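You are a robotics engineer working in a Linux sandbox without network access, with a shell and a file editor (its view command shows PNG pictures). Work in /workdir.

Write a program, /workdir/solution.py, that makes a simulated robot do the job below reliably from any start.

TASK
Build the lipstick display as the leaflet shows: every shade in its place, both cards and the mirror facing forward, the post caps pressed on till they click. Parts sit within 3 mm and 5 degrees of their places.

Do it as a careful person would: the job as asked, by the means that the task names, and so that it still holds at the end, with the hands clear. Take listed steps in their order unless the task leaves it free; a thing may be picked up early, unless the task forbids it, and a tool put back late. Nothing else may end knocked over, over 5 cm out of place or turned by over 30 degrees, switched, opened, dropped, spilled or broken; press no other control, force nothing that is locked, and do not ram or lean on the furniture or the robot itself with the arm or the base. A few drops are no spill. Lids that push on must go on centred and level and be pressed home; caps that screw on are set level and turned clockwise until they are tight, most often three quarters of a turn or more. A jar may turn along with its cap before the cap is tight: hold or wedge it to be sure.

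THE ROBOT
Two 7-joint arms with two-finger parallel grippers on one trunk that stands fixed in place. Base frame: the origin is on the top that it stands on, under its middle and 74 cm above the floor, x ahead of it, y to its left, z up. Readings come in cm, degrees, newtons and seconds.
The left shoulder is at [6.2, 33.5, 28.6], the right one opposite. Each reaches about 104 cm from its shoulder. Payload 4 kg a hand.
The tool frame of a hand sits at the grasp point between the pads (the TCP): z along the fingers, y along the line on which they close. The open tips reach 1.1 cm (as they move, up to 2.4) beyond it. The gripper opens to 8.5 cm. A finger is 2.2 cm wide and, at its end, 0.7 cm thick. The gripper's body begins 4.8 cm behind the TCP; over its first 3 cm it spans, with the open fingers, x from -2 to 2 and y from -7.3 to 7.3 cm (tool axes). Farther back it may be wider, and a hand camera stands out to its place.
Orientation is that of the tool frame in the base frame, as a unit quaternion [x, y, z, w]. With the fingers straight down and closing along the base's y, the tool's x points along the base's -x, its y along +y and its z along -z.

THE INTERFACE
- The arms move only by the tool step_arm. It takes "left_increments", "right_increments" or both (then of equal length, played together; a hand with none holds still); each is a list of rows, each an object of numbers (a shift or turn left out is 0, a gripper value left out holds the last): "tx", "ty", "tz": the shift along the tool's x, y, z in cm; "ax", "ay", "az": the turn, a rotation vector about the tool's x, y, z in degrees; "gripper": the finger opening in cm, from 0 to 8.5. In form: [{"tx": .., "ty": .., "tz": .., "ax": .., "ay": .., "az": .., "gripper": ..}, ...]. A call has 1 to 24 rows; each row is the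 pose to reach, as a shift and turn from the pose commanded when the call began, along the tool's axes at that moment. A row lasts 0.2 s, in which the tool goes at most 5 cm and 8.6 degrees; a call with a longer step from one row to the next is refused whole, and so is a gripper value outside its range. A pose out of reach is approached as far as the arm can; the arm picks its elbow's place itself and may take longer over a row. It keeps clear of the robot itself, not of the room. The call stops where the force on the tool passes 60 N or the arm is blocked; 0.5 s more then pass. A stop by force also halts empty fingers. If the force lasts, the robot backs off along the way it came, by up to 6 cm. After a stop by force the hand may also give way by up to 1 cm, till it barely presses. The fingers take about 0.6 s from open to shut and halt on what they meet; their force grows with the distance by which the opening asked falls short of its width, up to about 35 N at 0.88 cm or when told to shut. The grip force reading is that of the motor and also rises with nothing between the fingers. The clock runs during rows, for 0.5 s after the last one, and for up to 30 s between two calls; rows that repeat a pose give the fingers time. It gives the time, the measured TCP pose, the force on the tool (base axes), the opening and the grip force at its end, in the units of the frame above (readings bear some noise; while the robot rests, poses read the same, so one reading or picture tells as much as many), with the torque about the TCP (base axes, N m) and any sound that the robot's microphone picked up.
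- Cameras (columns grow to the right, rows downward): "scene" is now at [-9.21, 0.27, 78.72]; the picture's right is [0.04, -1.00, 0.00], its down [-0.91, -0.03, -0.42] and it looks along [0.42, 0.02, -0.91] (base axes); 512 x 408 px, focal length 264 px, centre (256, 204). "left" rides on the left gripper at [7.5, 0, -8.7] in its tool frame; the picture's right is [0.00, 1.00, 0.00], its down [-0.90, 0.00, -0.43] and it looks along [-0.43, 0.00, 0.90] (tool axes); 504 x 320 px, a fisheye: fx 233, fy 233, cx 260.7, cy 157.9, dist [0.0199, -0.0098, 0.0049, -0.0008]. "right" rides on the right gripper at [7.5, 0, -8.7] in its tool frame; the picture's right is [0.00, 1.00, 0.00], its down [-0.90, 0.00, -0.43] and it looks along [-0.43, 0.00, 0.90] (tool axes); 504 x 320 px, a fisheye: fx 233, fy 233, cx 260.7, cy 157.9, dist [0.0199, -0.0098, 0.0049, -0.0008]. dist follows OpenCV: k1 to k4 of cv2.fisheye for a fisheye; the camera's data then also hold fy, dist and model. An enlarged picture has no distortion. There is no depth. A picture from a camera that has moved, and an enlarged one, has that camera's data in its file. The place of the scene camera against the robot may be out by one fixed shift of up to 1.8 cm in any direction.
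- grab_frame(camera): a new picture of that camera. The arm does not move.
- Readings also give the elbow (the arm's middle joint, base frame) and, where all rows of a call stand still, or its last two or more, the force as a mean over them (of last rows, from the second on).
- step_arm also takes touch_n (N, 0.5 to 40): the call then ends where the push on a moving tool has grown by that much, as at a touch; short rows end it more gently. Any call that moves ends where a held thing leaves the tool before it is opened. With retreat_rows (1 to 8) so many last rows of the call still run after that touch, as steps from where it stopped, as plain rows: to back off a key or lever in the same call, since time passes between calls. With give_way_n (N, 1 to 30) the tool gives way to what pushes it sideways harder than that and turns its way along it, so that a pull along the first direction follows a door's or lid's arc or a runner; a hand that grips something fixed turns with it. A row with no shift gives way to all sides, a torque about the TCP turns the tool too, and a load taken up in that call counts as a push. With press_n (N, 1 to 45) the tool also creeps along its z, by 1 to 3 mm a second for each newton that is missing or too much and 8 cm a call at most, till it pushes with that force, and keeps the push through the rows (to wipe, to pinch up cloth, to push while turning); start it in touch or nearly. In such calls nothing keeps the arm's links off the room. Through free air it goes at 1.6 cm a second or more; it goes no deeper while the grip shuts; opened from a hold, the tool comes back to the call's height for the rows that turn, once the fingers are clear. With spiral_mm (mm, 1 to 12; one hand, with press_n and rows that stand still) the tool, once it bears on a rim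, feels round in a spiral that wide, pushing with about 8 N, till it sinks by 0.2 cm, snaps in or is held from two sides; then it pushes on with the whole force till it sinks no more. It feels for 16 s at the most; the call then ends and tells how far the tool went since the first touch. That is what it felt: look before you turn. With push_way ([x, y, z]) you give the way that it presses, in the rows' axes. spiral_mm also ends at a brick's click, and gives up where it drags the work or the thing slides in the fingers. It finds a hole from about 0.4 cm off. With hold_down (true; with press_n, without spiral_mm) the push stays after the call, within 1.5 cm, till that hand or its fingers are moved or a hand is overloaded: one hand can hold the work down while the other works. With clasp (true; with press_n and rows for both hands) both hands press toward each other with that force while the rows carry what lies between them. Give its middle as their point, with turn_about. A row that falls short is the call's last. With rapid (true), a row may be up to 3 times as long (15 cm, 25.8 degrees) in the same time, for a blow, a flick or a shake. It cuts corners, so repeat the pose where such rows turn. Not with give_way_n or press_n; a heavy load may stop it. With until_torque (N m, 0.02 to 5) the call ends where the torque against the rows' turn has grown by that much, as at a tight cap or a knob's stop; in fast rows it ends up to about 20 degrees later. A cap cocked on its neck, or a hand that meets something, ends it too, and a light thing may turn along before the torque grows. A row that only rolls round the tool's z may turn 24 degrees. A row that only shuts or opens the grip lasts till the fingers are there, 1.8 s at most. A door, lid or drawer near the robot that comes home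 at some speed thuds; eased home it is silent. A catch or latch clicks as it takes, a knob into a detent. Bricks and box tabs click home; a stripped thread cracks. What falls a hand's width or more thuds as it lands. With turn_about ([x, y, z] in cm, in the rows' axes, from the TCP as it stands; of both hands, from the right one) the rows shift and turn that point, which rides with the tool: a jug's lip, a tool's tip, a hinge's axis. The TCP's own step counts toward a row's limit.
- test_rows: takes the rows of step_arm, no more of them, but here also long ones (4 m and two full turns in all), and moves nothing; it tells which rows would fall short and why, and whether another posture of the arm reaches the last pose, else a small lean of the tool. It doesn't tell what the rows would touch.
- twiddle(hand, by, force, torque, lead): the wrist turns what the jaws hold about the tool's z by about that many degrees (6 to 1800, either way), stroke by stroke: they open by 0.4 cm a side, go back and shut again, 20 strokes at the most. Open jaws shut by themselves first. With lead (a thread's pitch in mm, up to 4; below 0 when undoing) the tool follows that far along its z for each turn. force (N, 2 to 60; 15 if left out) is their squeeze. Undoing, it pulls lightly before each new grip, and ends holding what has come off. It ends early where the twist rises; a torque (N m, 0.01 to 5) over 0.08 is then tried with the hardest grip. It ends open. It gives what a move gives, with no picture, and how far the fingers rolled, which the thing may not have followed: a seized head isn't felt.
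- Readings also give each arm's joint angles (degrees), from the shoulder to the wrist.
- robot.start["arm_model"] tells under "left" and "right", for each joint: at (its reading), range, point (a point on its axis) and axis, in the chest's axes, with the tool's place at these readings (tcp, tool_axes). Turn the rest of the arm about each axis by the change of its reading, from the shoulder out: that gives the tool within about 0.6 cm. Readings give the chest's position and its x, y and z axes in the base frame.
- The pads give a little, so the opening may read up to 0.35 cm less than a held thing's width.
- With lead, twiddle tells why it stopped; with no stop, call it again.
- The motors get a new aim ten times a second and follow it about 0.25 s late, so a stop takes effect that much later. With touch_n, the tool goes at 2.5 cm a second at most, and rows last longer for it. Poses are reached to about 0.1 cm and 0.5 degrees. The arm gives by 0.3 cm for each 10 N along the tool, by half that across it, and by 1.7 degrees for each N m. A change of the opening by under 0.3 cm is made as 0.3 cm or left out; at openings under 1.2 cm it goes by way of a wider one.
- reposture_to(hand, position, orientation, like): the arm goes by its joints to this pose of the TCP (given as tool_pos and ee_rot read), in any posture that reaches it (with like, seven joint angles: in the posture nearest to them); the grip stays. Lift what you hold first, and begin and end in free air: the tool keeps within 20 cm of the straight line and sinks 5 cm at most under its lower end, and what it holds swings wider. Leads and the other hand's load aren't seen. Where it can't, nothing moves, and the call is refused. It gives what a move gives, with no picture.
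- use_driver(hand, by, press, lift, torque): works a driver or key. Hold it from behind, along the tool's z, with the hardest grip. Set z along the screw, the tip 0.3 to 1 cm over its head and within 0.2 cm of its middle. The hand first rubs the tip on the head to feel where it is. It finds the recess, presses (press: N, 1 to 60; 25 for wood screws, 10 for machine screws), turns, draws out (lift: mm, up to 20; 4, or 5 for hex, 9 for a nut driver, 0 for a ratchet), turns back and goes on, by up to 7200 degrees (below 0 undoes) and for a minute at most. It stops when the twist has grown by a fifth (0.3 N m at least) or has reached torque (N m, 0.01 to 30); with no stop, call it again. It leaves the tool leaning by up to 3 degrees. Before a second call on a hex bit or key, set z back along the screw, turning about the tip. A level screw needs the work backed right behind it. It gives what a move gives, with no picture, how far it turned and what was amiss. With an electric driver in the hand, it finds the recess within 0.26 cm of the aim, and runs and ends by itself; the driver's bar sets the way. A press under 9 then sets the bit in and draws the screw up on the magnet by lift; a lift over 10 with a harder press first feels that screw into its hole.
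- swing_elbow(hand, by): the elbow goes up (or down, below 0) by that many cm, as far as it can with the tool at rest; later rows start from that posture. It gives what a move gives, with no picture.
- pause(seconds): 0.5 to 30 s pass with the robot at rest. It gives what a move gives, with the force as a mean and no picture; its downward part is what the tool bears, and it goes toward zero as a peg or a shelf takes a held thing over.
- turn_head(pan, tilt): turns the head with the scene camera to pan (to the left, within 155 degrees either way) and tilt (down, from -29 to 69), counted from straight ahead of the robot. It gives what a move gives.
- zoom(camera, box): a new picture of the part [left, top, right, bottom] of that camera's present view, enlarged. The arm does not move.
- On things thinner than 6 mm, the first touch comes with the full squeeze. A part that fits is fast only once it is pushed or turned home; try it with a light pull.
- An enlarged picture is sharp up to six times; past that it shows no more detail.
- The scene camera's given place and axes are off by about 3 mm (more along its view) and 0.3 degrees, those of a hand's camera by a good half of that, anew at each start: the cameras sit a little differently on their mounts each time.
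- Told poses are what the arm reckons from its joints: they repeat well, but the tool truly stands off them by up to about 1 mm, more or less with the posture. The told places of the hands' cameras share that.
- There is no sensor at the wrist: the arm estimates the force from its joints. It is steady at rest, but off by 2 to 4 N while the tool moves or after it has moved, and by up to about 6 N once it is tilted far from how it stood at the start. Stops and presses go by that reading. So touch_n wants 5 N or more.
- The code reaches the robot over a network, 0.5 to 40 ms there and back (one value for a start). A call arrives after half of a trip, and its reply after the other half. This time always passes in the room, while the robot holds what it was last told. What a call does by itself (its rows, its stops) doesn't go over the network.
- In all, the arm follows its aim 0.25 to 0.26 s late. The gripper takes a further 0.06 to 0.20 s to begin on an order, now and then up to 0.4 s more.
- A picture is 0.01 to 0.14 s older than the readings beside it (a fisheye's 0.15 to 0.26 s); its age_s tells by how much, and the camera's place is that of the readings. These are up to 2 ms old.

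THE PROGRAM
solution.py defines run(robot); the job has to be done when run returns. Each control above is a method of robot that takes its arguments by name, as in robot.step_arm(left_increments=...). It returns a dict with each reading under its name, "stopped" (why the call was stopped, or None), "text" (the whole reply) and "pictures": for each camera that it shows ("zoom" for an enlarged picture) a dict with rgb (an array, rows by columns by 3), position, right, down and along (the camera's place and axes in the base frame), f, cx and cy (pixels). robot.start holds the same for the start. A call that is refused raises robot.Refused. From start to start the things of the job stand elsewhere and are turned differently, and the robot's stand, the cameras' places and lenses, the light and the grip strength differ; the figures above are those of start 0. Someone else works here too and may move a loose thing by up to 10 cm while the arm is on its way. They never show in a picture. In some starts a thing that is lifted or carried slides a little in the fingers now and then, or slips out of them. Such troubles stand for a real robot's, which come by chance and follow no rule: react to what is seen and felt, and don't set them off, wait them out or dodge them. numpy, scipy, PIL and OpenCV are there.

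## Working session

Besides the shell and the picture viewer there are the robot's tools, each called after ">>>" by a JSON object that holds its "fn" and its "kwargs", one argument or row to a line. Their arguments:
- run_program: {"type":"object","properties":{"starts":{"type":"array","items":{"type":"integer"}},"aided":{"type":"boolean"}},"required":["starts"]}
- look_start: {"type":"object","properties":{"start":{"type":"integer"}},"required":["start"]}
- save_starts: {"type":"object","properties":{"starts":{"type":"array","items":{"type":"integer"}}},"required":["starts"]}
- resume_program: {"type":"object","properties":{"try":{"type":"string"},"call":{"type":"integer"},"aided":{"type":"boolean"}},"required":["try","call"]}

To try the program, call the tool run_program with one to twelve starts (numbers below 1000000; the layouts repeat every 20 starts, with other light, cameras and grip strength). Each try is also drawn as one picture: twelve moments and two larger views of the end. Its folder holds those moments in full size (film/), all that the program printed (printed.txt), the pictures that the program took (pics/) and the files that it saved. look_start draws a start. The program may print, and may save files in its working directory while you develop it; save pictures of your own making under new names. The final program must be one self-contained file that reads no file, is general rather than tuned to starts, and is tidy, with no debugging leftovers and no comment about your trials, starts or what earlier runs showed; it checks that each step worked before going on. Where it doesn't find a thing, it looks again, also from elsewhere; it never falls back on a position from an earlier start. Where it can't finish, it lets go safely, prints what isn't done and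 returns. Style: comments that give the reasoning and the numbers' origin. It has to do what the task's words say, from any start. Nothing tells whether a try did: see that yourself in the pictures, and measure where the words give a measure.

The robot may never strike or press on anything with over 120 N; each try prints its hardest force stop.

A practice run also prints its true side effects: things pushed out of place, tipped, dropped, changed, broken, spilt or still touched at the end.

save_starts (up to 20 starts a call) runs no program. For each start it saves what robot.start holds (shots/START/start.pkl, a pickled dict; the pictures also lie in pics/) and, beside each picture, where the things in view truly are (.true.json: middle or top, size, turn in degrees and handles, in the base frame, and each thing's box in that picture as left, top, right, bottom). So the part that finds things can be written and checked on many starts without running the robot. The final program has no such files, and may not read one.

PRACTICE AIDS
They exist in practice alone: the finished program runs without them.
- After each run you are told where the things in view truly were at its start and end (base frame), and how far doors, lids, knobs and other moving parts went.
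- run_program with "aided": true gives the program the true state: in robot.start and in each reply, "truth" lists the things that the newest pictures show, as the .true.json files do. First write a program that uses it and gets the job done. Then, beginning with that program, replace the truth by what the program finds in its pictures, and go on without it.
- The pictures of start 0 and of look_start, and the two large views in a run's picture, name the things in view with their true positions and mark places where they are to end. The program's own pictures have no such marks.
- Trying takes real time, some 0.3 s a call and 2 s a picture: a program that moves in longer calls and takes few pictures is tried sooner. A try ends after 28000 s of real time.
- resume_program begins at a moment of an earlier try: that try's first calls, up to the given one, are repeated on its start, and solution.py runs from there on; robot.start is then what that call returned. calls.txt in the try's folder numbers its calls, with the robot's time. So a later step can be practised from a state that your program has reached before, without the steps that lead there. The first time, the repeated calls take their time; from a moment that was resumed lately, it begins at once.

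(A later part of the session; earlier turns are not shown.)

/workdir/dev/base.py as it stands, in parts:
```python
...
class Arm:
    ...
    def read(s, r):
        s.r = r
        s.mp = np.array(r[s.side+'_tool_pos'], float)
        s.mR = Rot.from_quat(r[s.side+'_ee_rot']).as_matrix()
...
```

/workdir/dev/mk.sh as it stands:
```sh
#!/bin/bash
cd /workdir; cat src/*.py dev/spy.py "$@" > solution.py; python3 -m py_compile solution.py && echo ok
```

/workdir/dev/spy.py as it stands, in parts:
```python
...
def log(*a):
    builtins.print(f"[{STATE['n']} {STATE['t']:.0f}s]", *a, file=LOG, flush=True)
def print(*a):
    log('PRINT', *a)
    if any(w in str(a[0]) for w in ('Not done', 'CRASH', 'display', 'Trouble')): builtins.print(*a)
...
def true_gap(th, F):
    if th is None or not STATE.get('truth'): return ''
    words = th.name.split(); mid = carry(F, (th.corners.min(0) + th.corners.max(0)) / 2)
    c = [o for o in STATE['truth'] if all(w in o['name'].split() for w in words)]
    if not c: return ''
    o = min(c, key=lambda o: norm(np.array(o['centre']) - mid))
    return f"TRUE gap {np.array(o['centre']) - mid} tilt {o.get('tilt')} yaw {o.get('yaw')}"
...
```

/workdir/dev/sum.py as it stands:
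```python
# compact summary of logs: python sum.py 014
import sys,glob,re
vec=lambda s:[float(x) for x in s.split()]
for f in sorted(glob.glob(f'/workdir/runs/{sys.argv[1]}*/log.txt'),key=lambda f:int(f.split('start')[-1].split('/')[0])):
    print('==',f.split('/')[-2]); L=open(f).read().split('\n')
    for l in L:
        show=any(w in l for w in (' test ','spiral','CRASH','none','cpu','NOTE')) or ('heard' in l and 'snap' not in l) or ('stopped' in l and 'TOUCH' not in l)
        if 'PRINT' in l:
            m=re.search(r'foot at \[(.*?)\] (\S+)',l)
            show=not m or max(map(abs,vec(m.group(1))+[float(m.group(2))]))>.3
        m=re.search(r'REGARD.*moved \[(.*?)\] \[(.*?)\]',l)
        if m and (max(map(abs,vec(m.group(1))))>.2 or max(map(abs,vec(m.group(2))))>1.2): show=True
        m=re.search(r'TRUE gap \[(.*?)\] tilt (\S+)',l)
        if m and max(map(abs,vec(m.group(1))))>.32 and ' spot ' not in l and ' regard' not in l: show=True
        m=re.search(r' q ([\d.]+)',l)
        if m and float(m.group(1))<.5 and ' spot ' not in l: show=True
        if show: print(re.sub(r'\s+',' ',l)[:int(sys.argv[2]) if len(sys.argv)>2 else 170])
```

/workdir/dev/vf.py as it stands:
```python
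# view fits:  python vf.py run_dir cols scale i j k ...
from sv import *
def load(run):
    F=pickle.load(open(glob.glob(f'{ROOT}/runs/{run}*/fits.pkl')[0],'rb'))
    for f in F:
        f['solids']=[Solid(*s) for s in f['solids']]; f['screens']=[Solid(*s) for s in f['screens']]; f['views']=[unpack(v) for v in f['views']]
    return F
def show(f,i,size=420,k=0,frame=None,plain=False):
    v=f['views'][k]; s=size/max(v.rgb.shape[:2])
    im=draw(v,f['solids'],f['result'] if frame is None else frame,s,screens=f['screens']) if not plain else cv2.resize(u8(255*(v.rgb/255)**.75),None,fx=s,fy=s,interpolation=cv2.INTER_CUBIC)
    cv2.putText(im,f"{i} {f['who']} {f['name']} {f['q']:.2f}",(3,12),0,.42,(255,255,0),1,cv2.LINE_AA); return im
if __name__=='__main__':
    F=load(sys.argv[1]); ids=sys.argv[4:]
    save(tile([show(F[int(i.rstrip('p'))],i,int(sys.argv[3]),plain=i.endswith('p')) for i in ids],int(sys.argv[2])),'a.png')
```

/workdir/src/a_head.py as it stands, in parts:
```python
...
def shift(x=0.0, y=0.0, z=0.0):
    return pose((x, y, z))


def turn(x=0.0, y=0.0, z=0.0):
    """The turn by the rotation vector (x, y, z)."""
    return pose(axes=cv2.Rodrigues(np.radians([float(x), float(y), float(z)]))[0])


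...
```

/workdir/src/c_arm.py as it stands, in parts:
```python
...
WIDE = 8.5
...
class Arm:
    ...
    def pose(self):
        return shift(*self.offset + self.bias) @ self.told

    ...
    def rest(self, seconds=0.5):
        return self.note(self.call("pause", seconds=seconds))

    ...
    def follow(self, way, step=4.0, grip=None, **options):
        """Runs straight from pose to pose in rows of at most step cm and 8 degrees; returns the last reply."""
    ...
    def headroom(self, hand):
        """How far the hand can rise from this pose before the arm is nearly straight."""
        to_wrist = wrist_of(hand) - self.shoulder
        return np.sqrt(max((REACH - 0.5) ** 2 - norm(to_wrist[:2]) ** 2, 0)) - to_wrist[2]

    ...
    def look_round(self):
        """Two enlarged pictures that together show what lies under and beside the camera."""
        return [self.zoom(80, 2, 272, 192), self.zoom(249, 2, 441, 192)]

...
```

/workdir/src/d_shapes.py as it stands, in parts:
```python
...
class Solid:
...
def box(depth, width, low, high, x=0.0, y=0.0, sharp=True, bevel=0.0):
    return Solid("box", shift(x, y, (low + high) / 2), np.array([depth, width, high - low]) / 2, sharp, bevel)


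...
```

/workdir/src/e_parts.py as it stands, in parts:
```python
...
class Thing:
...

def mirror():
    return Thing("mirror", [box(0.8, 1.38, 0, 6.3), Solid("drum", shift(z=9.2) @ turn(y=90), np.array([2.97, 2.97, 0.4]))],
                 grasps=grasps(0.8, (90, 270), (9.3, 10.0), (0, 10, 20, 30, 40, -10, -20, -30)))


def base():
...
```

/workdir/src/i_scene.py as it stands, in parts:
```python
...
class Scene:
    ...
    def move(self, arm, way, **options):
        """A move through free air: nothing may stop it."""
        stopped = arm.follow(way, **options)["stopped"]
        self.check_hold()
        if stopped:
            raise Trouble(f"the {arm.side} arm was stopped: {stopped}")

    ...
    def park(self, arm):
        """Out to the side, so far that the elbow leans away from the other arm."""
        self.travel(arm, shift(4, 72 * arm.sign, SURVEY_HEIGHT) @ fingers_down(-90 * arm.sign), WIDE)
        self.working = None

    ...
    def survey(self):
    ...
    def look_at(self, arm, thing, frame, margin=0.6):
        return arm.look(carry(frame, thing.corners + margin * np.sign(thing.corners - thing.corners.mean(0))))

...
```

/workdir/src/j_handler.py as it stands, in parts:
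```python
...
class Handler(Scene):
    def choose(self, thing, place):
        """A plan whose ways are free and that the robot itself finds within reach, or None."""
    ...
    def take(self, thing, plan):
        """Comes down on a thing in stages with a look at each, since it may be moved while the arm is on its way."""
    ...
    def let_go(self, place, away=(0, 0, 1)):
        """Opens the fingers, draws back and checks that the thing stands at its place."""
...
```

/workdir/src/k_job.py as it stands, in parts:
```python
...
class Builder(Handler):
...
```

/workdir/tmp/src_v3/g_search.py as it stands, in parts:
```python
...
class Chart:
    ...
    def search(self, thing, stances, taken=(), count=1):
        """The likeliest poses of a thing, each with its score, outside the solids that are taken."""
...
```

>>> {"fn": "run_program", "kwargs": {
  "starts": [0,2,7,4,13],
  "aided": true
}}

```text
start 0: the program ran to its end; ended at 1535 s after 1536 calls; force stops 0; side effects: none; picture: runs/017_start0/film.png
truly, at the start (base frame, cm): grooved post middle [42.0, 40.0, 8.9], turned -90.0 degrees; grooved post middle [42.0, 34.0, 8.9], turned -90.0 degrees; header card middle [46.3, 31.5, 4.0], turned -90.0 degrees; shade strip middle [37.7, 31.5, 2.4], turned -90.0 degrees; round mirror middle [42.0, 24.5, 6.6], turned -90.0 degrees; gloss riser middle [26.3, 33.0, 2.2], turned -62.0 degrees; wand pot middle [20.1, 47.5, 3.4], turned -1.0 degrees; red tester lipstick middle [8.1, -17.9, 3.6], turned -90.0 degrees; orange tester lipstick middle [23.0, -48.4, 3.6], turned -11.0 degrees; pink tester lipstick middle [7.7, -13.1, 3.6], turned 119.0 degrees; purple tester lipstick middle [27.7, -35.3, 3.6], turned 53.0 degrees;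 beige tester lipstick middle [20.1, -11.9, 3.6], turned -122.0 degrees; brown tester lipstick middle [22.9, -41.2, 3.6], turned -136.0 degrees; pink tester gloss middle [36.9, -38.8, 3.9], turned -94.0 degrees; orange tester gloss middle [41.7, -37.3, 3.9], turned -79.0 degrees; red tester gloss middle [36.6, -23.8, 3.9], turned -63.0 degrees
truly, at the end (base frame, cm): grooved post middle [39.2, 10.5, 9.2], turned -90.0 degrees; grooved post middle [39.2, -12.5, 9.2], turned 90.0 degrees; header card middle [39.2, -1.0, 13.1], turned -90.0 degrees; shade strip middle [25.6, -1.1, 2.7], turned -90.0 degrees; round mirror middle [32.9, -13.8, 6.9], turned -90.0 degrees; gloss riser middle [34.0, -1.0, 3.0], turned -90.0 degrees; wand pot middle [32.9, 11.8, 4.2], turned 68.0 degrees; red tester lipstick middle [28.8, 8.1, 4.4], turned -179.0 degrees; orange tester lipstick middle [28.8, 4.4, 4.4], turned 154.0 degrees; pink tester lipstick middle [28.8, 0.8, 4.4], turned 152.0 degrees; purple tester lipstick middle [28.7, -2.8, 4.4], turned 173.0 degrees; beige tester lipstick middle [28.7, -6.4, 4.4], turned -62.0 degrees; brown tester lipstick middle [28.8, -9.9, 4.4], turned 17.0 degrees; pink tester gloss middle [34.0, 5.0, 7.3], turned -90.0 degrees; orange tester gloss middle [34.0, 1.0, 7.3], turned -90.0 degrees; red tester gloss middle [34.0, -2.9, 7.3], turned -90.0 degrees
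Trouble: the mirror does not go in.
The display is built.

start 2: the program ran to its end; ended at 1208 s after 1098 calls; force stops 0; side effects: none; picture: runs/017_start2/film.png
truly, at the start (base frame, cm): grooved post middle [37.0, 35.0, 8.9], turned -90.0 degrees; grooved post middle [37.0, 29.0, 8.9], turned -90.0 degrees; header card middle [41.3, 26.5, 4.0], turned -90.0 degrees; shade strip middle [32.7, 26.5, 2.4], turned -90.0 degrees; round mirror middle [37.0, 19.5, 6.6], turned -90.0 degrees; gloss riser middle [25.9, 20.4, 2.2], turned -90.0 degrees; wand pot middle [14.2, -13.3, 3.4], turned -45.0 degrees; red tester lipstick middle [3.7, -12.1, 3.6], turned -13.0 degrees; orange tester lipstick middle [42.9, -2.8, 3.6], turned -5.0 degrees; pink tester lipstick middle [39.8, -60.1, 3.6], turned -128.0 degrees; purple tester lipstick middle [25.1, -30.9, 3.6], turned -168.0 degrees; beige tester lipstick middle [30.8, -51.2, 3.6], turned -6.0 degrees; brown tester lipstick middle [16.1, -31.9, 3.6], turned 88.0 degrees; pink tester gloss middle [26.3, -46.6, 3.9], turned -85.0 degrees; orange tester gloss middle [39.6, -38.5, 3.9], turned -110.0 degrees; red tester gloss middle [32.1, -30.1, 3.9], turned -79.0 degrees
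truly, at the end (base frame, cm): grooved post middle [34.2, 5.5, 9.2], turned -90.0 degrees; grooved post middle [34.2, -17.5, 9.2], turned 90.0 degrees; header card middle [34.2, -6.1, 13.1], turned -90.0 degrees; shade strip middle [20.7, -6.0, 2.7], turned -90.0 degrees; round mirror middle [28.0, -18.8, 6.9], turned -90.0 degrees; gloss riser middle [29.0, -6.0, 3.0], turned -90.0 degrees; wand pot middle [28.0, 6.9, 4.2], turned 0.0 degrees; red tester lipstick middle [23.8, 3.0, 4.4], turned 17.0 degrees; orange tester lipstick middle [23.8, -0.6, 4.4], turned 10.0 degrees; pink tester lipstick middle [23.8, -4.2, 4.4], turned -23.0 degrees; purple tester lipstick middle [23.8, -7.7, 4.4], turned -48.0 degrees; beige tester lipstick middle [23.8, -11.4, 4.4], turned 144.0 degrees; brown tester lipstick middle [23.8, -15.0, 4.4], turned 178.0 degrees; pink tester gloss middle [29.0, -0.1, 7.3], turned -90.0 degrees; orange tester gloss middle [29.0, -4.0, 7.3], turned -90.0 degrees; red tester gloss middle [29.0, -8.0, 7.3], turned -90.0 degrees
The display is built.

start 7: the program ran to its end; ended at 1298 s after 1168 calls; force stops 0; side effects: none; picture: runs/017_start7/film.png
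truly, at the start (base frame, cm): grooved post middle [37.0, 45.0, 8.9], turned -90.0 degrees; grooved post middle [37.0, 39.0, 8.9], turned -90.0 degrees; header card middle [41.3, 36.5, 4.0], turned -90.0 degrees; shade strip middle [32.7, 36.5, 2.4], turned -90.0 degrees; round mirror middle [37.0, 29.5, 6.6], turned -90.0 degrees; gloss riser middle [22.3, 38.7, 2.2], turned -86.0 degrees; wand pot middle [49.3, 28.5, 3.4], turned -174.0 degrees; red tester lipstick middle [12.7, -2.9, 3.6], turned -72.0 degrees; orange tester lipstick middle [20.1, -27.1, 3.6], turned 93.0 degrees; pink tester lipstick middle [23.7, -38.1, 3.6], turned -97.0 degrees; purple tester lipstick middle [20.0, -22.5, 3.6], turned 142.0 degrees; beige tester lipstick middle [29.8, -20.2, 3.6], turned -179.0 degrees; brown tester lipstick middle [18.6, -41.5, 3.6], turned 144.0 degrees; pink tester gloss middle [24.8, -31.6, 3.9], turned -91.0 degrees; orange tester gloss middle [30.2, -26.3, 3.9], turned -74.0 degrees; red tester gloss middle [37.8, -20.2, 3.9], turned -114.0 degrees
truly, at the end (base frame, cm): grooved post middle [34.2, 15.5, 9.2], turned -90.0 degrees; grooved post middle [34.2, -7.5, 9.2], turned 90.0 degrees; header card middle [34.3, 4.0, 13.1], turned -90.0 degrees; shade strip middle [20.7, 3.9, 2.7], turned -90.0 degrees; round mirror middle [28.0, -8.8, 6.9], turned -90.0 degrees; gloss riser middle [29.0, 4.0, 3.0], turned 90.0 degrees; wand pot middle [28.0, 16.8, 4.2], turned -53.0 degrees; red tester lipstick middle [23.9, 13.0, 4.4], turned -57.0 degrees; orange tester lipstick middle [23.8, 9.4, 4.4], turned 153.0 degrees; pink tester lipstick middle [23.8, 5.8, 4.4], turned 38.0 degrees; purple tester lipstick middle [23.8, 2.2, 4.4], turned 157.0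 degrees; beige tester lipstick middle [23.9, -1.4, 4.4], turned -89.0 degrees; brown tester lipstick middle [23.8, -5.0, 4.4], turned -67.0 degrees; pink tester gloss middle [29.0, 9.9, 7.3], turned -90.0 degrees; orange tester gloss middle [29.0, 6.0, 7.3], turned -90.0 degrees; red tester gloss middle [29.0, 2.0, 7.3], turned -91.0 degrees
Trouble: the right arm finds no free way.
The display is built.

start 4: the program ran to its end; ended at 1493 s after 1256 calls; force stops 0; side effects: none; picture: runs/017_start4/film.png
truly, at the start (base frame, cm): grooved post middle [32.0, 35.0, 8.9], turned -90.0 degrees; grooved post middle [32.0, 29.0, 8.9], turned -90.0 degrees; header card middle [36.3, 26.5, 4.0], turned -90.0 degrees; shade strip middle [27.7, 26.5, 2.4], turned -90.0 degrees; round mirror middle [32.0, 19.5, 6.6], turned -90.0 degrees; gloss riser middle [46.7, 13.2, 2.2], turned -72.0 degrees; wand pot middle [8.2, 20.6, 3.4], turned -81.0 degrees; red tester lipstick middle [23.4, -36.1, 3.6], turned -171.0 degrees; orange tester lipstick middle [23.0, -31.7, 3.6], turned -81.0 degrees; pink tester lipstick middle [11.0, -26.0, 3.6], turned 108.0 degrees; purple tester lipstick middle [26.2, -40.5, 3.6], turned 18.0 degrees; beige tester lipstick middle [-3.5, -28.3, 3.6], turned 69.0 degrees; brown tester lipstick middle [21.6, -56.5, 3.6], turned 26.0 degrees; pink tester gloss middle [18.0, -36.8, 3.9], turned -76.0 degrees; orange tester gloss middle [28.8, -48.3, 3.9], turned -121.0 degrees; red tester gloss middle [27.9, -27.7, 3.9], turned -115.0 degrees
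truly, at the end (base frame, cm): grooved post middle [29.2, 5.5, 9.2], turned -90.0 degrees; grooved post middle [29.2, -17.5, 9.2], turned 90.0 degrees; header card middle [29.1, -6.0, 13.1], turned -90.0 degrees; shade strip middle [15.8, -6.0, 2.7], turned -90.0 degrees; round mirror middle [23.0, -18.8, 6.9], turned -90.0 degrees; gloss riser middle [24.0, -6.0, 3.0], turned -90.0 degrees; wand pot middle [22.9, 6.8, 4.2], turned 155.0 degrees; red tester lipstick middle [18.8, 3.1, 4.4], turned -35.0 degrees; orange tester lipstick middle [18.9, -0.6, 4.4], turned 39.0 degrees; pink tester lipstick middle [18.8, -4.2, 4.4], turned -72.0 degrees; purple tester lipstick middle [18.8, -7.8, 4.4], turned 153.0 degrees; beige tester lipstick middle [18.8, -11.4, 4.4], turned 24.0 degrees; brown tester lipstick middle [18.8, -15.0, 4.4], turned -154.0 degrees; pink tester gloss middle [23.9, -0.1, 7.3], turned -90.0 degrees; orange tester gloss middle [24.0, -4.1, 7.3], turned -90.0 degrees; red tester gloss middle [23.9, -8.1, 7.3], turned -90.0 degrees
Trouble: the gloss riser has slipped out of the fingers.
The display is built.

start 13: the program ran to its end; ended at 1214 s after 1127 calls; force stops 0; side effects: none; picture: runs/017_start13/film.png
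truly, at the start (base frame, cm): grooved post middle [32.0, 50.0, 8.9], turned -90.0 degrees; grooved post middle [32.0, 44.0, 8.9], turned -90.0 degrees; header card middle [36.3, 41.5, 4.0], turned -90.0 degrees; shade strip middle [27.7, 41.5, 2.4], turned -90.0 degrees; round mirror middle [32.0, 34.5, 6.6], turned -90.0 degrees; gloss riser middle [-3.8, 46.6, 2.2], turned 79.0 degrees; wand pot middle [45.2, 23.7, 3.4], turned -159.0 degrees; red tester lipstick middle [14.1, -21.0, 3.6], turned -144.0 degrees; orange tester lipstick middle [19.4, -28.8, 3.6], turned 151.0 degrees; pink tester lipstick middle [21.9, -21.5, 3.6], turned -61.0 degrees; purple tester lipstick middle [5.9, 13.2, 3.6], turned -68.0 degrees; beige tester lipstick middle [9.0, -14.8, 3.6], turned -1.0 degrees; brown tester lipstick middle [15.5, -14.9, 3.6], turned -112.0 degrees; pink tester gloss middle [26.6, -18.5, 3.9], turned -124.0 degrees; orange tester gloss middle [30.7, -36.9, 3.9], turned -64.0 degrees; red tester gloss middle [27.6, -14.1, 3.9], turned -95.0 degrees
truly, at the end (base frame, cm): grooved post middle [29.2, 20.5, 9.2], turned -90.0 degrees; grooved post middle [29.2, -2.5, 9.2], turned 90.0 degrees; header card middle [29.2, 9.1, 13.1], turned -90.0 degrees; shade strip middle [15.7, 9.0, 2.7], turned -90.0 degrees; round mirror middle [23.0, -3.8, 6.9], turned -90.0 degrees; gloss riser middle [24.0, 9.1, 3.0], turned -90.0 degrees; wand pot middle [22.9, 21.8, 4.2], turned 157.0 degrees; red tester lipstick middle [18.8, 17.9, 4.4], turned -160.0 degrees; beige tester lipstick middle [18.8, 3.6, 4.4], turned 43.0 degrees; brown tester lipstick middle [18.8, 0.1, 4.4], turned -52.0 degrees; red tester gloss middle [24.0, 7.1, 7.3], turned -90.0 degrees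; purple tester gloss middle [24.0, 3.1, 7.3], turned -89.0 degrees; post cap middle [29.2, -2.5, 17.9], turned -122.0 degrees; post cap middle [29.2, 20.5, 17.9], turned 26.0 degrees
The display is built.
```

```bash
cd /workdir; python3 dev/sum.py 017 150 | grep -v "mirror foot" | cut -c1-150 | awk '{k=$3 $4 $5; c[k]++; if (c[k]<=4 || $1=="==") print; if ($1=="==") delete c}' | head -90
```

```text
== 017_start0
[359 379s] PRINT header card levelled at [-0.02 0.02 0. ]
[522 553s] REGARD gloss riser foot moved [-0.03 0.05 -0.58] [-0. 0.31 -0.06] TRUE gap [ 0.13 -0.06 -0.06] tilt 9 yaw -90.0
[930 907s] PRINT Trouble: the mirror does not go in.
[1180 1149s] PRINT shade strip levelled at [ 0.06 -0.03 0.01]
[1536 1535s] PRINT The display is built.
[1536 1535s] cpu 68 MB 631
== 017_start2
[374 417s] PRINT header card levelled at [-0.02 -0.04 0.06]
[779 850s] PRINT shade strip levelled at [ 0.04 -0.08 0.05]
[1098 1208s] PRINT The display is built.
[1098 1208s] cpu 55 MB 608
== 017_start4
[275 286s] REGARD post foot moved [-0.16 -0.05 -0.34] [-0.14 0.5 -0.01] TRUE gap [0.06 0.09 0.03] tilt 0 yaw -90.0
[368 400s] REGARD header card foot moved [ 0.05 -0. 0.02] [-0. 0.01 -0.1 ] TRUE gap [ 0.03 0.04 -0.36] tilt 3 yaw -90.0
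[371 406s] PRINT header card levelled at [ 0.05 -0.08 0.2 ]
[535 599s] step l 5 {} pos [46.68 13.09 26.73] F [-0.8 -1.3 -2.1] w 0.0 15.7 | heard: thud / stopped in row 5 (left hand): the held thing left the too
[535 599s] PRINT Trouble: the gloss riser has slipped out of the fingers.
[599 658s] fit#99 set_riser gloss riser d [-0.33 0.06 -0.19] [1. 7.92 0.07] q 0.38 
[599 658s] PLAN pink gloss [ 17.96 -36.78 0. ] yaw 16.1 tilt 0.0 none
[609 670s] PLAN pink gloss [ 17.96 -36.78 0. ] yaw 16.1 tilt 0.0 none
[612 670s] PLAN pink gloss [ 17.96 -36.78 0. ] yaw 16.1 tilt 0.0 none
[615 670s] PLAN pink gloss [ 17.96 -36.78 0. ] yaw 16.1 tilt 0.0 none
[691 777s] fit#122 sight pink gloss d [0. 0. 0.] [0. 0. 0.] q 0.0 
[697 785s] fit#123 regard/sink pink gloss d [0. 0. 0.] [0. 0. 0.] q 0.0 TRUE gap [ 0.07 0.01 -0.01] tilt 0 yaw -89.0
[697 785s] fit#125 regard/sink pink gloss d [0. 0. 0.] [0. 0. 0.] q 0.0 TRUE gap [ 0.07 0.01 -0.01] tilt 0 yaw -89.0
[831 941s] fit#164 sight purple gloss d [0. 0. 0.] [0. 0. 0.] q 0.0 
[837 949s] fit#165 regard/sink purple gloss d [0. 0. 0.] [0. 0. 0.] q 0.0 
[837 949s] fit#167 regard/sink purple gloss d [0. 0. 0.] [0. 0. 0.] q 0.0 
[929 1066s] PRINT shade strip levelled at [0.01 0.04 0.1 ]
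[1164 1353s] test left hand would fall short: row 10, 11 (row 10: the arm would meet the other arm; short by 10.9 cm and 13.0 degrees; another posture
[1256 1493s] PRINT The display is built.
[1256 1493s] cpu 125 MB 566
== 017_start7
[359 386s] PRINT header card levelled at [0.07 0.03 0. ]
[461 507s] PRINT Trouble: the right arm finds no free way.
[522 577s] PLAN gloss riser [22.27 38.75 0. ] yaw 4.5 tilt 0.0 none
[608 682s] fit#113 set_riser gloss riser d [-0.04 0.02 -0.28] [ 0.17 4.22 -0.13] q 0.38 
[644 725s] fit#123 sight pink gloss d [0. 0. 0.] [0. 0. 0.] q 0.0 
[650 732s] fit#124 regard/sink pink gloss d [0. 0. 0.] [0. 0. 0.] q 0.0 TRUE gap [-0.05 -0.08 -0.01] tilt 0 yaw -90.0
[650 732s] fit#126 regard/sink pink gloss d [0. 0. 0.] [0. 0. 0.] q 0.0 TRUE gap [-0.05 -0.08 -0.01] tilt 0 yaw -90.0
[850 942s] PRINT shade strip levelled at [-0.02 -0.09 0.01]
[900 994s] REGARD wand pot foot moved [ 0.08 -0.06 0.06] [-0.34 -1.23 -0.01] TRUE gap [ 0.12 0.05 -0.05] tilt 0 yaw -53.0
[1168 1298s] PRINT The display is built.
[1168 1298s] cpu 63 MB 571
== 017_start13
[358 377s] PRINT header card levelled at [0.07 0.04 0.03]
[485 511s] PLAN gloss riser [-3.8 46.76 0. ] yaw -10.8 tilt 0.0 none
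[487 511s] PLAN gloss riser [-3.8 46.76 0. ] yaw -10.8 tilt 0.0 none
[560 600s] REGARD gloss riser foot moved [0.05 0. 0.18] [ 0.06 -1.64 -0.02] TRUE gap [ 0. -0.14 0.02] tilt 9 yaw -90.0
[808 860s] PRINT shade strip levelled at [ 0. -0.06 0.01]
[866 934s] REGARD wand pot foot moved [-0.19 -0.02 -0.11] [ 0.04 2.46 -0.03] TRUE gap [-0.04 -0. 0.15] tilt 1 yaw 156.0
[1127 1214s] PRINT The display is built.
[1127 1214s] cpu 66 MB 581
```

```bash
cd /workdir && grep -n -E "^\[(5[12][0-9]|53[0-9]|54[0-9]|55[0-9]) " runs/017_start4/log.txt | cut -c1-260 | sed 's/  */ /g'; sed -n 520,540p runs/017_start4/calls.txt | cut -c1-200; grep -n "slipped\|left the too" -B6 runs/016_start0/log.txt | cut -c1-300| sed 's/  */ /g'
```

```text
142:[521 585s] fit#84 take gloss riser d [-0.01 -0.04 0. ] [0. 0. 0.01] q 0.89 TRUE gap [0.1 0.06 0. ] tilt 0 yaw -72.0
143:[523 588s] step l 9 {'touch_n': 8} pos [46.67 13.11 7.63] F [ 0.5 -0.5 2.7] w 6.05 0.0 | 
144:[525 589s] fit#85 take gloss riser d [0. 0.03 0. ] [0. 0. 0.] q 0.86 TRUE gap [0.09 0.03 0. ] tilt 0 yaw -72.0
145:[527 592s] step l 6 {'touch_n': 8} pos [46.62 13.14 4.72] F [-0.4 -1. 3. ] w 6.05 0.0 | 
146:[529 593s] fit#86 take gloss riser d [-0.02 -0.01 0. ] [0. 0. 0.02] q 0.88 TRUE gap [0.11 0.04 0. ] tilt 0 yaw -72.0
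147:[531 595s] step l 1 {} pos [46.64 13.12 4.82] F [-0.8 -0.3 3.7] w 4.01 22.6 | 
148:[533 596s] fit#87 take gloss riser d [ 0.02 -0.01 0. ] [0. 0. 0.] q 0.87 TRUE gap [0.09 0.05 0. ] tilt 0 yaw -72.0
149:[535 599s] step l 5 {} pos [46.68 13.09 26.73] F [-0.8 -1.3 -2.1] w 0.0 15.7 | heard: thud / stopped in row 5 (left hand): the held thing left the tool HEARD
150:[535 599s] PRINT Trouble: the gloss riser has slipped out of the fingers.
520 584.9 s pause
521 584.9 s zoom
522 585.7 s step_arm
523 588.1 s step_arm
524 589.1 s pause
525 589.1 s zoom
526 589.9 s step_arm
527 591.7 s step_arm
528 592.7 s pause
529 592.7 s zoom
530 593.5 s step_arm
531 594.6 s step_arm
532 595.7 s pause
533 595.7 s zoom
534 597.3 s step_arm
535 598.9 s step_arm
536 600.4 s step_arm
537 600.4 s test_rows
538 601.2 s step_arm
539 603.9 s step_arm
540 605.3 s swing_elbow
239-[676 722s] step l 9 {'touch_n': 8} pos [37.8 35.88 8.09] F [-0.5 -0.5 0.6] w 2.35 0.0 | 
240-[678 724s] fit#166 take shade strip d [0.02 0.17 0. ] [ 0. 0. -0.01] q 0.98 TRUE gap [-0.05 -0.17 0. ] tilt 0 yaw -90.0
241-[680 726s] step l 6 {'touch_n': 8} pos [37.73 36.11 5.24] F [-0.5 1. 1.4] w 2.35 0.1 | 
242-[682 727s] fit#167 take shade strip d [ 0. -0.18 0. ] [0. 0. 0.01] q 0.96 TRUE gap [-0.06 0. 0. ] tilt 0 yaw -90.0
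243-[684 729s] step l 1 {} pos [37.74 35.92 5.26] F [-0.4 0.2 1.7] w 0.28 29.8 | 
244-[686 730s] fit#168 take shade strip d [0.01 0.01 0. ] [0. 0. 0.] q 0.96 TRUE gap [-0.07 -0. 0. ] tilt 0 yaw -90.0
245:[687 731s] step l 5 {} pos [37.86 35.89 8.35] F [1.3 1.3 0.7] w 0.0 28.0 | stopped in row 5 (left hand): the held thing left the tool 
246:[687 731s] PRINT the shade strip has slipped out of the fingers
247:[687 731s] PRINT Not done: the shade strip has slipped out of the fingers
```

View /workdir/runs/017_start4/film.png

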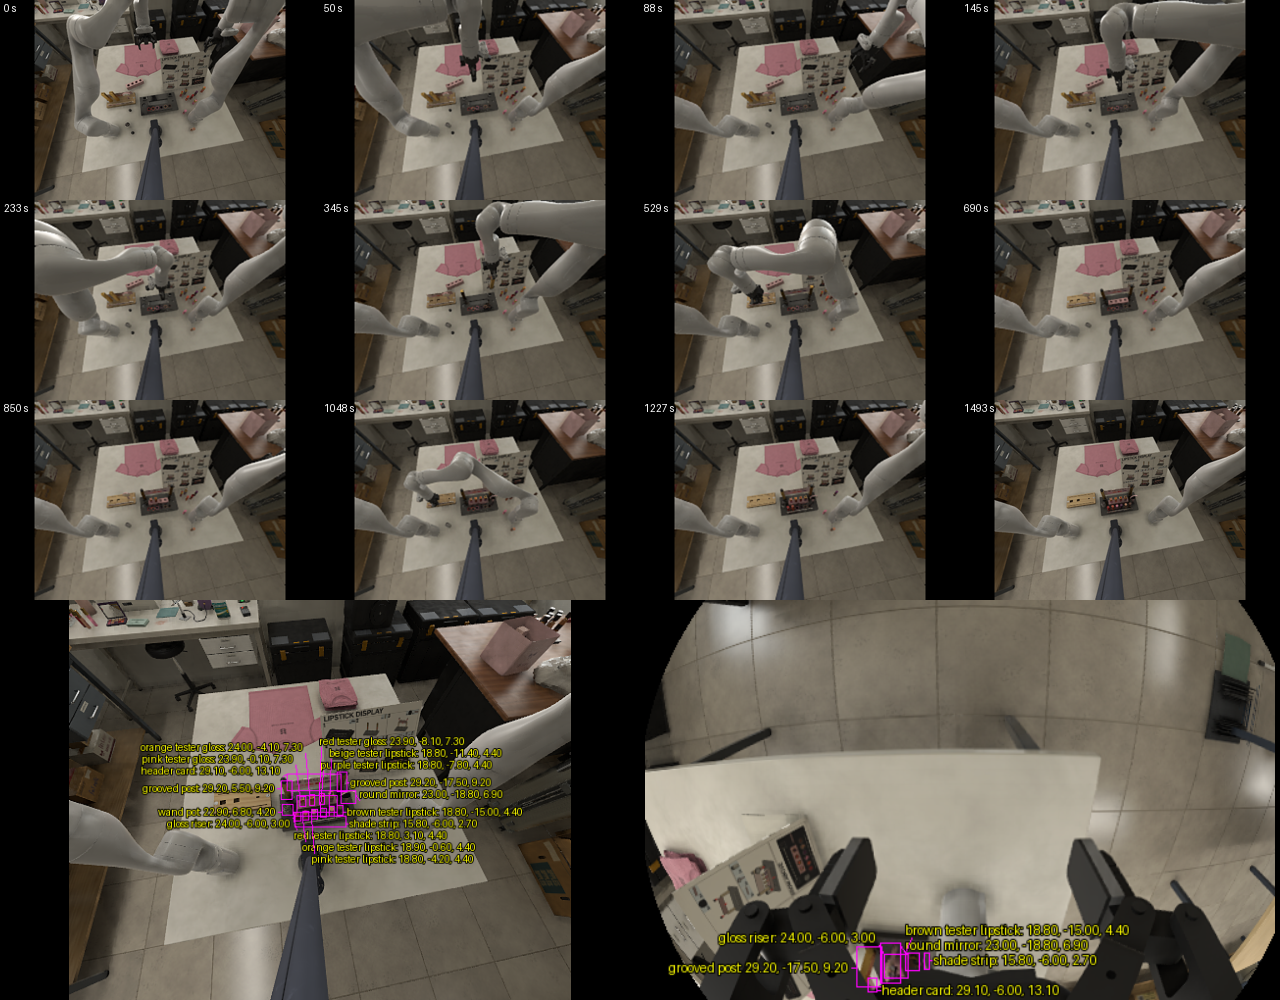

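```bash
cd /workdir && cat > dev/slips.py <<'EOF'
import sys,glob,re
for f in sorted(sum((glob.glob(f'/workdir/runs/{r}*/log.txt') for r in sys.argv[1:]),[])):
    out=[]
    for l in open(f):
        m=re.search(r'\[(\d+) (\d+)s\]  REGARD (.*) foot moved \[(.*?)\] \[(.*?)\](?: TRUE gap \[(.*?)\])?',l)
        if m:
            d=list(map(float,m.group(4).split())); g=list(map(float,m.group(6).split())) if m.group(6) else [0,0,0]
            if d[2]+g[2]<-0.15 and (d[2]<-.15 or g[2]<-.2): out.append(f"{m.group(3)}@{m.group(2)} {d[2]+g[2]:.2f}")
        m=re.search(r'\[(\d+) (\d+)s\] PRINT.*?the (.*) (has slipped|is no longer)',l)
        if m: out.append(f"{'OUT' if 'slip' in m.group(4) else 'MOVED'} {m.group(3)}@{m.group(2)}")
    print(f.split('/')[-2],'; '.join(out))
EOF
python3 dev/slips.py 014 015 016 017; grep -h "slid\|REGARD" runs/014_start0/log.txt | head -3
```

```text
014_start0 
014_start1 
014_start2 
014_start3 
014_start5 
014_start6 
015_start0 
015_start2 
015_start5 
015_start6 
016_start0 OUT shade strip@731; OUT shade strip@731
016_start2 MOVED post cap@489; shade strip@882 -0.29; shade strip@885 -0.25; shade strip@905 -0.30; shade strip@908 -0.29; shade strip@911 -0.43; shade strip@935 -0.38; shade strip@939 -0.65; shade strip@942 -0.61; shade strip@949 -0.19; shade strip@952 -0.63; shade strip@959 -0.44; shade strip@962 -0.53; shade strip@965 -0.53; shade strip@972 -0.58; shade strip@975 -0.53; shade strip@978 -0.57; shade strip@988 -0.96; shade strip@992 -1.08; shade strip@995 -1.48; shade strip@1000 -1.38; shade strip@1002 -1.18; shade strip@1008 -1.20; shade strip@1011 -1.21; shade strip@1016 -1.20; shade strip@1019 -1.04; shade strip@1022 -1.08; shade strip@1025 -1.09; shade strip@1031 -1.14; shade strip@1034 -1.13; shade strip@1037 -1.18; shade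 strip@1042 -1.12; shade strip@1045 -1.09; shade strip@1052 -1.13; shade strip@1055 -1.10; shade strip@1058 -1.11; shade strip@1063 -1.10; shade strip@1066 -1.11; shade strip@1069 -1.11; shade strip@1072 -1.16; shade strip@1076 -1.05; shade strip@1079 -1.18; shade strip@1086 -1.11; shade strip@1089 -1.09; shade strip@1092 -0.74; shade strip@1096 -0.75
016_start6 shade strip@813 -1.07
016_start7 
017_start0 gloss riser@553 -0.64; mirror@863 -0.72; mirror@920 -0.20; mirror@1055 -0.21; mirror@1086 -0.19; brown lipstick@1508 -0.16
017_start13 
017_start2 
017_start4 post@286 -0.31; header card@400 -0.34; OUT gloss riser@599; wand pot@1114 -0.25
017_start7 
```

```bash
cd /workdir && grep -E "mirror" runs/017_start0/log.txt | cut -c1-200 | sed 's/  */ /g' | head -32
```

```text
[685 715s] PLAN mirror [41.94 24.48 0.5 ] yaw -0.2 tilt 0.0 -> right pick yaw -90 put yaw -90 lean 20 cost 3.8
[694 723s] fit#150 take mirror d [-0.03 0.02 0. ] [0. 0. 0.28] q 0.83 TRUE gap [ 0.09 -0. 0.02] tilt 0 yaw -90.0
[698 727s] fit#151 take mirror d [-0.02 -0.02 0. ] [0. 0. 0.04] q 0.86 TRUE gap [0.11 0.02 0.02] tilt 0 yaw -90.0
[702 730s] fit#152 take mirror d [-0.01 -0.03 0. ] [0. 0. 0.] q 0.71 TRUE gap [0.12 0.05 0.02] tilt 0 yaw -90.0
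[710 740s] fit#153 regard/lower mirror d [0. 0.01 0.06] [ 0.02 1.54 -0.01] q 0.95 TRUE gap [ 0.04 -0.06 -0.02] tilt 0 yaw -90.0
[710 740s] fit#155 regard/lower mirror d [0. 0.01 0.08] [ 0.02 1.94 -0.01] q 0.96 TRUE gap [ 0.04 -0.09 -0.04] tilt 0 yaw -90.0
[710 740s] REGARD mirror foot moved [-0.3 0.02 0.08] [-0.01 1.48 -0.03] TRUE gap [ 0.04 -0.06 -0.02] tilt 0 yaw -90.0
[713 742s] fit#156 regard/lower mirror d [ 0. -0. 0.03] [ 0.03 0.22 -0.01] q 0.94 TRUE gap [ 0.05 -0.14 -0.07] tilt 2 yaw -90.0
[713 742s] fit#158 regard/lower mirror d [-0. -0. 0.04] [ 0.03 0.56 -0.01] q 0.95 TRUE gap [ 0.05 -0.17 -0.08] tilt 2 yaw -90.0
[713 742s] REGARD mirror foot moved [-0.03 0.01 -0.01] [0.05 0.23 0.04] TRUE gap [ 0.05 -0.14 -0.07] tilt 2 yaw -90.0
[714 742s] fit#159 sight mirror d [-0.01 0.01 0. ] [0. 0. 0.] q 0.77 
[719 747s] fit#160 regard/sink mirror d [ 0. -0. -0.02] [ 0.03 0.08 -0.01] q 0.95 TRUE gap [ 0.09 -0.16 -0.09] tilt 2 yaw -90.0
[719 747s] fit#162 regard/sink mirror d [-0. -0. -0.02] [ 0.03 0.07 -0.01] q 0.95 TRUE gap [ 0.09 -0.16 -0.09] tilt 2 yaw -90.0
[719 747s] REGARD mirror foot moved [-0.02 0.04 0.03] [ 0.07 0.06 -0.12] TRUE gap [ 0.09 -0.16 -0.09] tilt 2 yaw -90.0
[719 747s] PRINT mirror foot at [0.04 0.01 1.91] 1.92
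[723 750s] fit#163 regard/lower mirror d [-0. 0. 0.02] [ 0.02 0.11 -0.01] q 0.95 TRUE gap [ 0.07 -0.07 -0.07] tilt 2 yaw -90.0
[723 750s] fit#165 regard/lower mirror d [0. 0. 0.02] [ 0.02 0.15 -0.01] q 0.95 TRUE gap [ 0.07 -0.07 -0.07] tilt 2 yaw -90.0
[723 750s] REGARD mirror foot moved [-0.01 -0.05 0.02] [-0.13 0.17 -0.06] TRUE gap [ 0.07 -0.07 -0.07] tilt 2 yaw -90.0
[724 750s] fit#166 sight mirror d [-0.01 -0.01 0. ] [0. 0. 0.] q 0.79 
[729 754s] fit#167 regard/sink mirror d [ 0. -0. 0.] [ 0.01 0.05 -0. ] q 0.95 TRUE gap [ 0.08 -0.17 -0.08] tilt 2 yaw -90.0
[729 754s] fit#169 regard/sink mirror d [-0. -0. 0.] [ 0.01 0.1 -0. ] q 0.95 TRUE gap [ 0.07 -0.17 -0.08] tilt 2 yaw -90.0
[729 754s] REGARD mirror foot moved [-0.02 -0.03 -0.02] [-0.06 0.01 -0.01] TRUE gap [ 0.08 -0.17 -0.08] tilt 2 yaw -90.0
[729 754s] PRINT mirror foot at [-0.04 0. 1.9 ] 1.91
[733 757s] fit#170 regard/lower mirror d [0. 0. 0.] [ 0.01 0.08 -0. ] q 0.95 TRUE gap [ 0.05 -0.19 -0.07] tilt 2 yaw -90.0
[733 757s] fit#172 regard/lower mirror d [0. 0. 0.01] [ 0.01 0.16 -0. ] q 0.95 TRUE gap [ 0.05 -0.2 -0.07] tilt 2 yaw -90.0
[733 757s] REGARD mirror foot moved [-0.04 -0.01 -0. ] [-0.06 0.12 0.06] TRUE gap [ 0.05 -0.19 -0.07] tilt 2 yaw -90.0
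[734 757s] fit#173 sight mirror d [-0.03 0.01 0. ] [0. 0. 0.] q 0.78 
[739 762s] fit#174 regard/sink mirror d [-0. -0. -0.] [ 0.01 0. -0. ] q 0.96 TRUE gap [ 0.05 -0.18 -0.08] tilt 2 yaw -90.0
[739 762s] fit#176 regard/sink mirror d [ 0. -0. -0.] [ 0.01 -0.01 -0. ] q 0.96 TRUE gap [ 0.05 -0.18 -0.08] tilt 2 yaw -90.0
[739 762s] REGARD mirror foot moved [ 0.02 -0.01 -0. ] [-0.01 0.03 0.01] TRUE gap [ 0.05 -0.18 -0.08] tilt 2 yaw -90.0
[739 762s] PRINT mirror foot at [-0.04 -0.01 1.91] 1.91
[743 765s] fit#177 regard/lower mirror d [ 0. 0. -0.01] [ 0.01 0.03 -0. ] q 0.94 TRUE gap [ 0.12 -0.18 -0.07] tilt 2 yaw -90.0
```

```bash
cd /workdir/dev && rm -f ../tmp/a.png && python3 vf.py 017_start0 4 380 150 152 153 153p && grep -E "fit#.*regard/lower (mirror|wand pot)" ../runs/017_start{2,4,7,13}/log.txt | cut -c1-190 | sed 's/  */ /g; s/.*017_//' | awk 'NR%4==1'
```

```text
start2/log.txt:[725 789s] fit#152 regard/lower mirror d [-0. 0. 0.03] [-0.01 0.13 0. ] q 0.87 TRUE gap [-0.03 0.03 -0.01] tilt 0 yaw -90.0
start2/log.txt:[827 908s] fit#175 regard/lower wand pot d [-0. -0. -0.01] [-0.04 0.53 0. ] q 0.87 TRUE gap [-0.24 0.07 0.06] tilt 0 yaw 0.0
start4/log.txt:[874 992s] fit#172 regard/lower mirror d [0. 0.01 0.07] [-0.3 -0.14 -0.05] q 0.88 TRUE gap [ 0.11 0.03 -0.06] tilt 0 yaw -90.0
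start4/log.txt:[969 1114s] fit#195 regard/lower wand pot d [-0. 0.01 -0.21] [0.04 0.37 0. ] q 0.85 TRUE gap [ 0.04 0.09 -0.05] tilt 0 yaw 155.0
start7/log.txt:[796 879s] fit#173 regard/lower mirror d [ 0. 0. -0.08] [-0.07 0.27 0.03] q 0.86 TRUE gap [ 0.07 -0.13 0.11] tilt 0 yaw -90.0
start7/log.txt:[890 984s] fit#196 regard/lower wand pot d [ 0. -0. -0.] [-0.1 0.24 -0. ] q 0.83 TRUE gap [0.06 0.06 0.03] tilt 0 yaw -54.0
start13/log.txt:[755 800s] fit#168 regard/lower mirror d [ 0. 0. -0.04] [-0.04 0.21 0. ] q 0.87 TRUE gap [ 0.09 -0.12 0.09] tilt 0 yaw -90.0
start13/log.txt:[856 925s] fit#191 regard/lower wand pot d [-0. 0. -0.03] [ 0.21 0.71 -0. ] q 0.77 TRUE gap [-0.06 0.06 0.08] tilt 0 yaw 156.0
```

View /workdir/tmp/a.png

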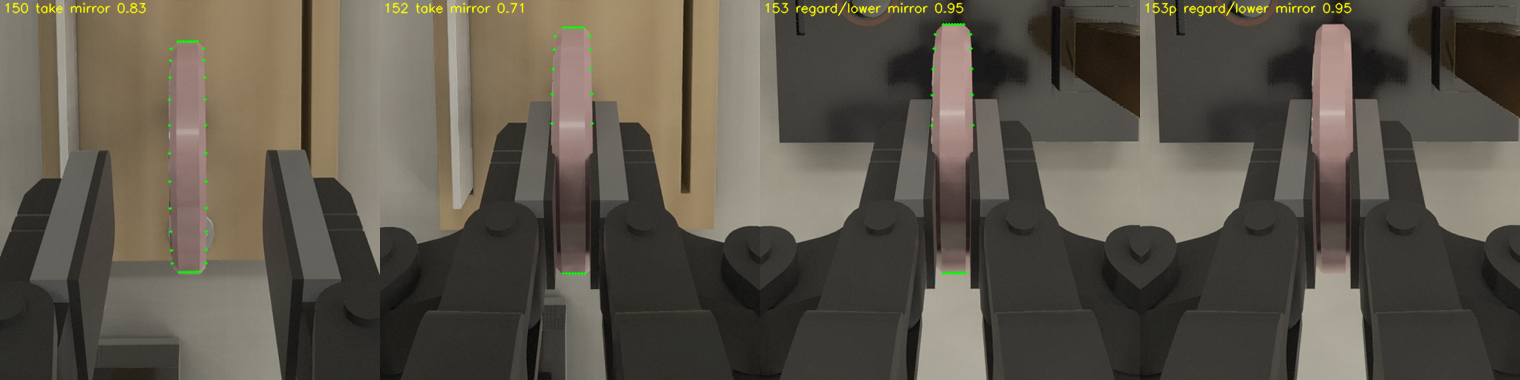

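```bash
cd /workdir && python3 - <<'EOF'
p='src/e_parts.py'; s=open(p).read()
s=s.replace('''def mirror():
    return Thing("mirror", [box(0.8, 1.38, 0, 6.3), Solid("drum", shift(z=9.2) @ turn(y=90), np.array([2.97, 2.97, 0.4]))],
                 grasps=grasps(0.8, (90, 270), (9.3, 10.0), (0, 10, 20, 30, 40, -10, -20, -30)))''','''def mirror():
    """The hand's camera sees only the rim of a held mirror, which looks the same however it has swung."""
    disc = Solid("drum", shift(z=9.2) @ turn(y=90), np.array([2.97, 2.97, 0.4]))
    return Thing("mirror", [box(0.8, 1.38, 0, 6.3), disc], slack=(1.3, 0),
                 grasps=grasps(0.8, (90, 270), (9.3, 10.0), (0, 10, 20, 30, 40, -10, -20, -30)))''')
open(p,'w').write(s)
EOF
cat > dev/exp_slip.py <<'EOF'

def rel(b, th, tag):
    h = b.hold; b.look_at(h.arm, th, h.pose)
    g = true_gap(th, h.pose)
    log('REL', th.name, tag, f"z {h.pose[2,3]:.1f} w {h.arm.width:.2f}", g)
def build(self):
    self.survey()
    things = self.lipsticks[:3] + self.glosses[:2] + [self.riser, self.pot]
    for k in range(24):
        th = things[k % len(things)]
        if th.pose is None: continue
        try:
            self.barred = []
            plan = self.choose(th, th.pose)
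            if plan is None: continue
            self.take(th, plan); h = self.hold; arm = h.arm; log('TAKEN', k, th.name); rel(self, th, 'lift')
            low = arm.pose; high = shift(z=min(10, arm.headroom(low))) @ low
            self.move(arm, [high]); rel(self, th, 'up')
            arm.rest(3); rel(self, th, 'rest')
            for i in range(2):
                self.move(arm, [high @ shift(x=1), high] * 6); rel(self, th, 'moved')
            self.move(arm, [low], step=2)
            arm.follow([shift(z=-3.2) @ low], step=.3, touch_n=6)
            self.let_go(h.source)
        except Trouble as e:
            print('Trouble', e); arm = self.working; arm.follow([shift(z=8) @ arm.pose], grip=WIDE); arm.look_round()
            log('AFTER', [o for o in STATE['truth'] if all(w in o['name'].split() for w in th.name.split())])
            th.pose = None; self.hold = None
    self.park(self.working)
Builder.build = build
EOF
dev/mk.sh dev/exp_slip.py
```

```text
ok
```

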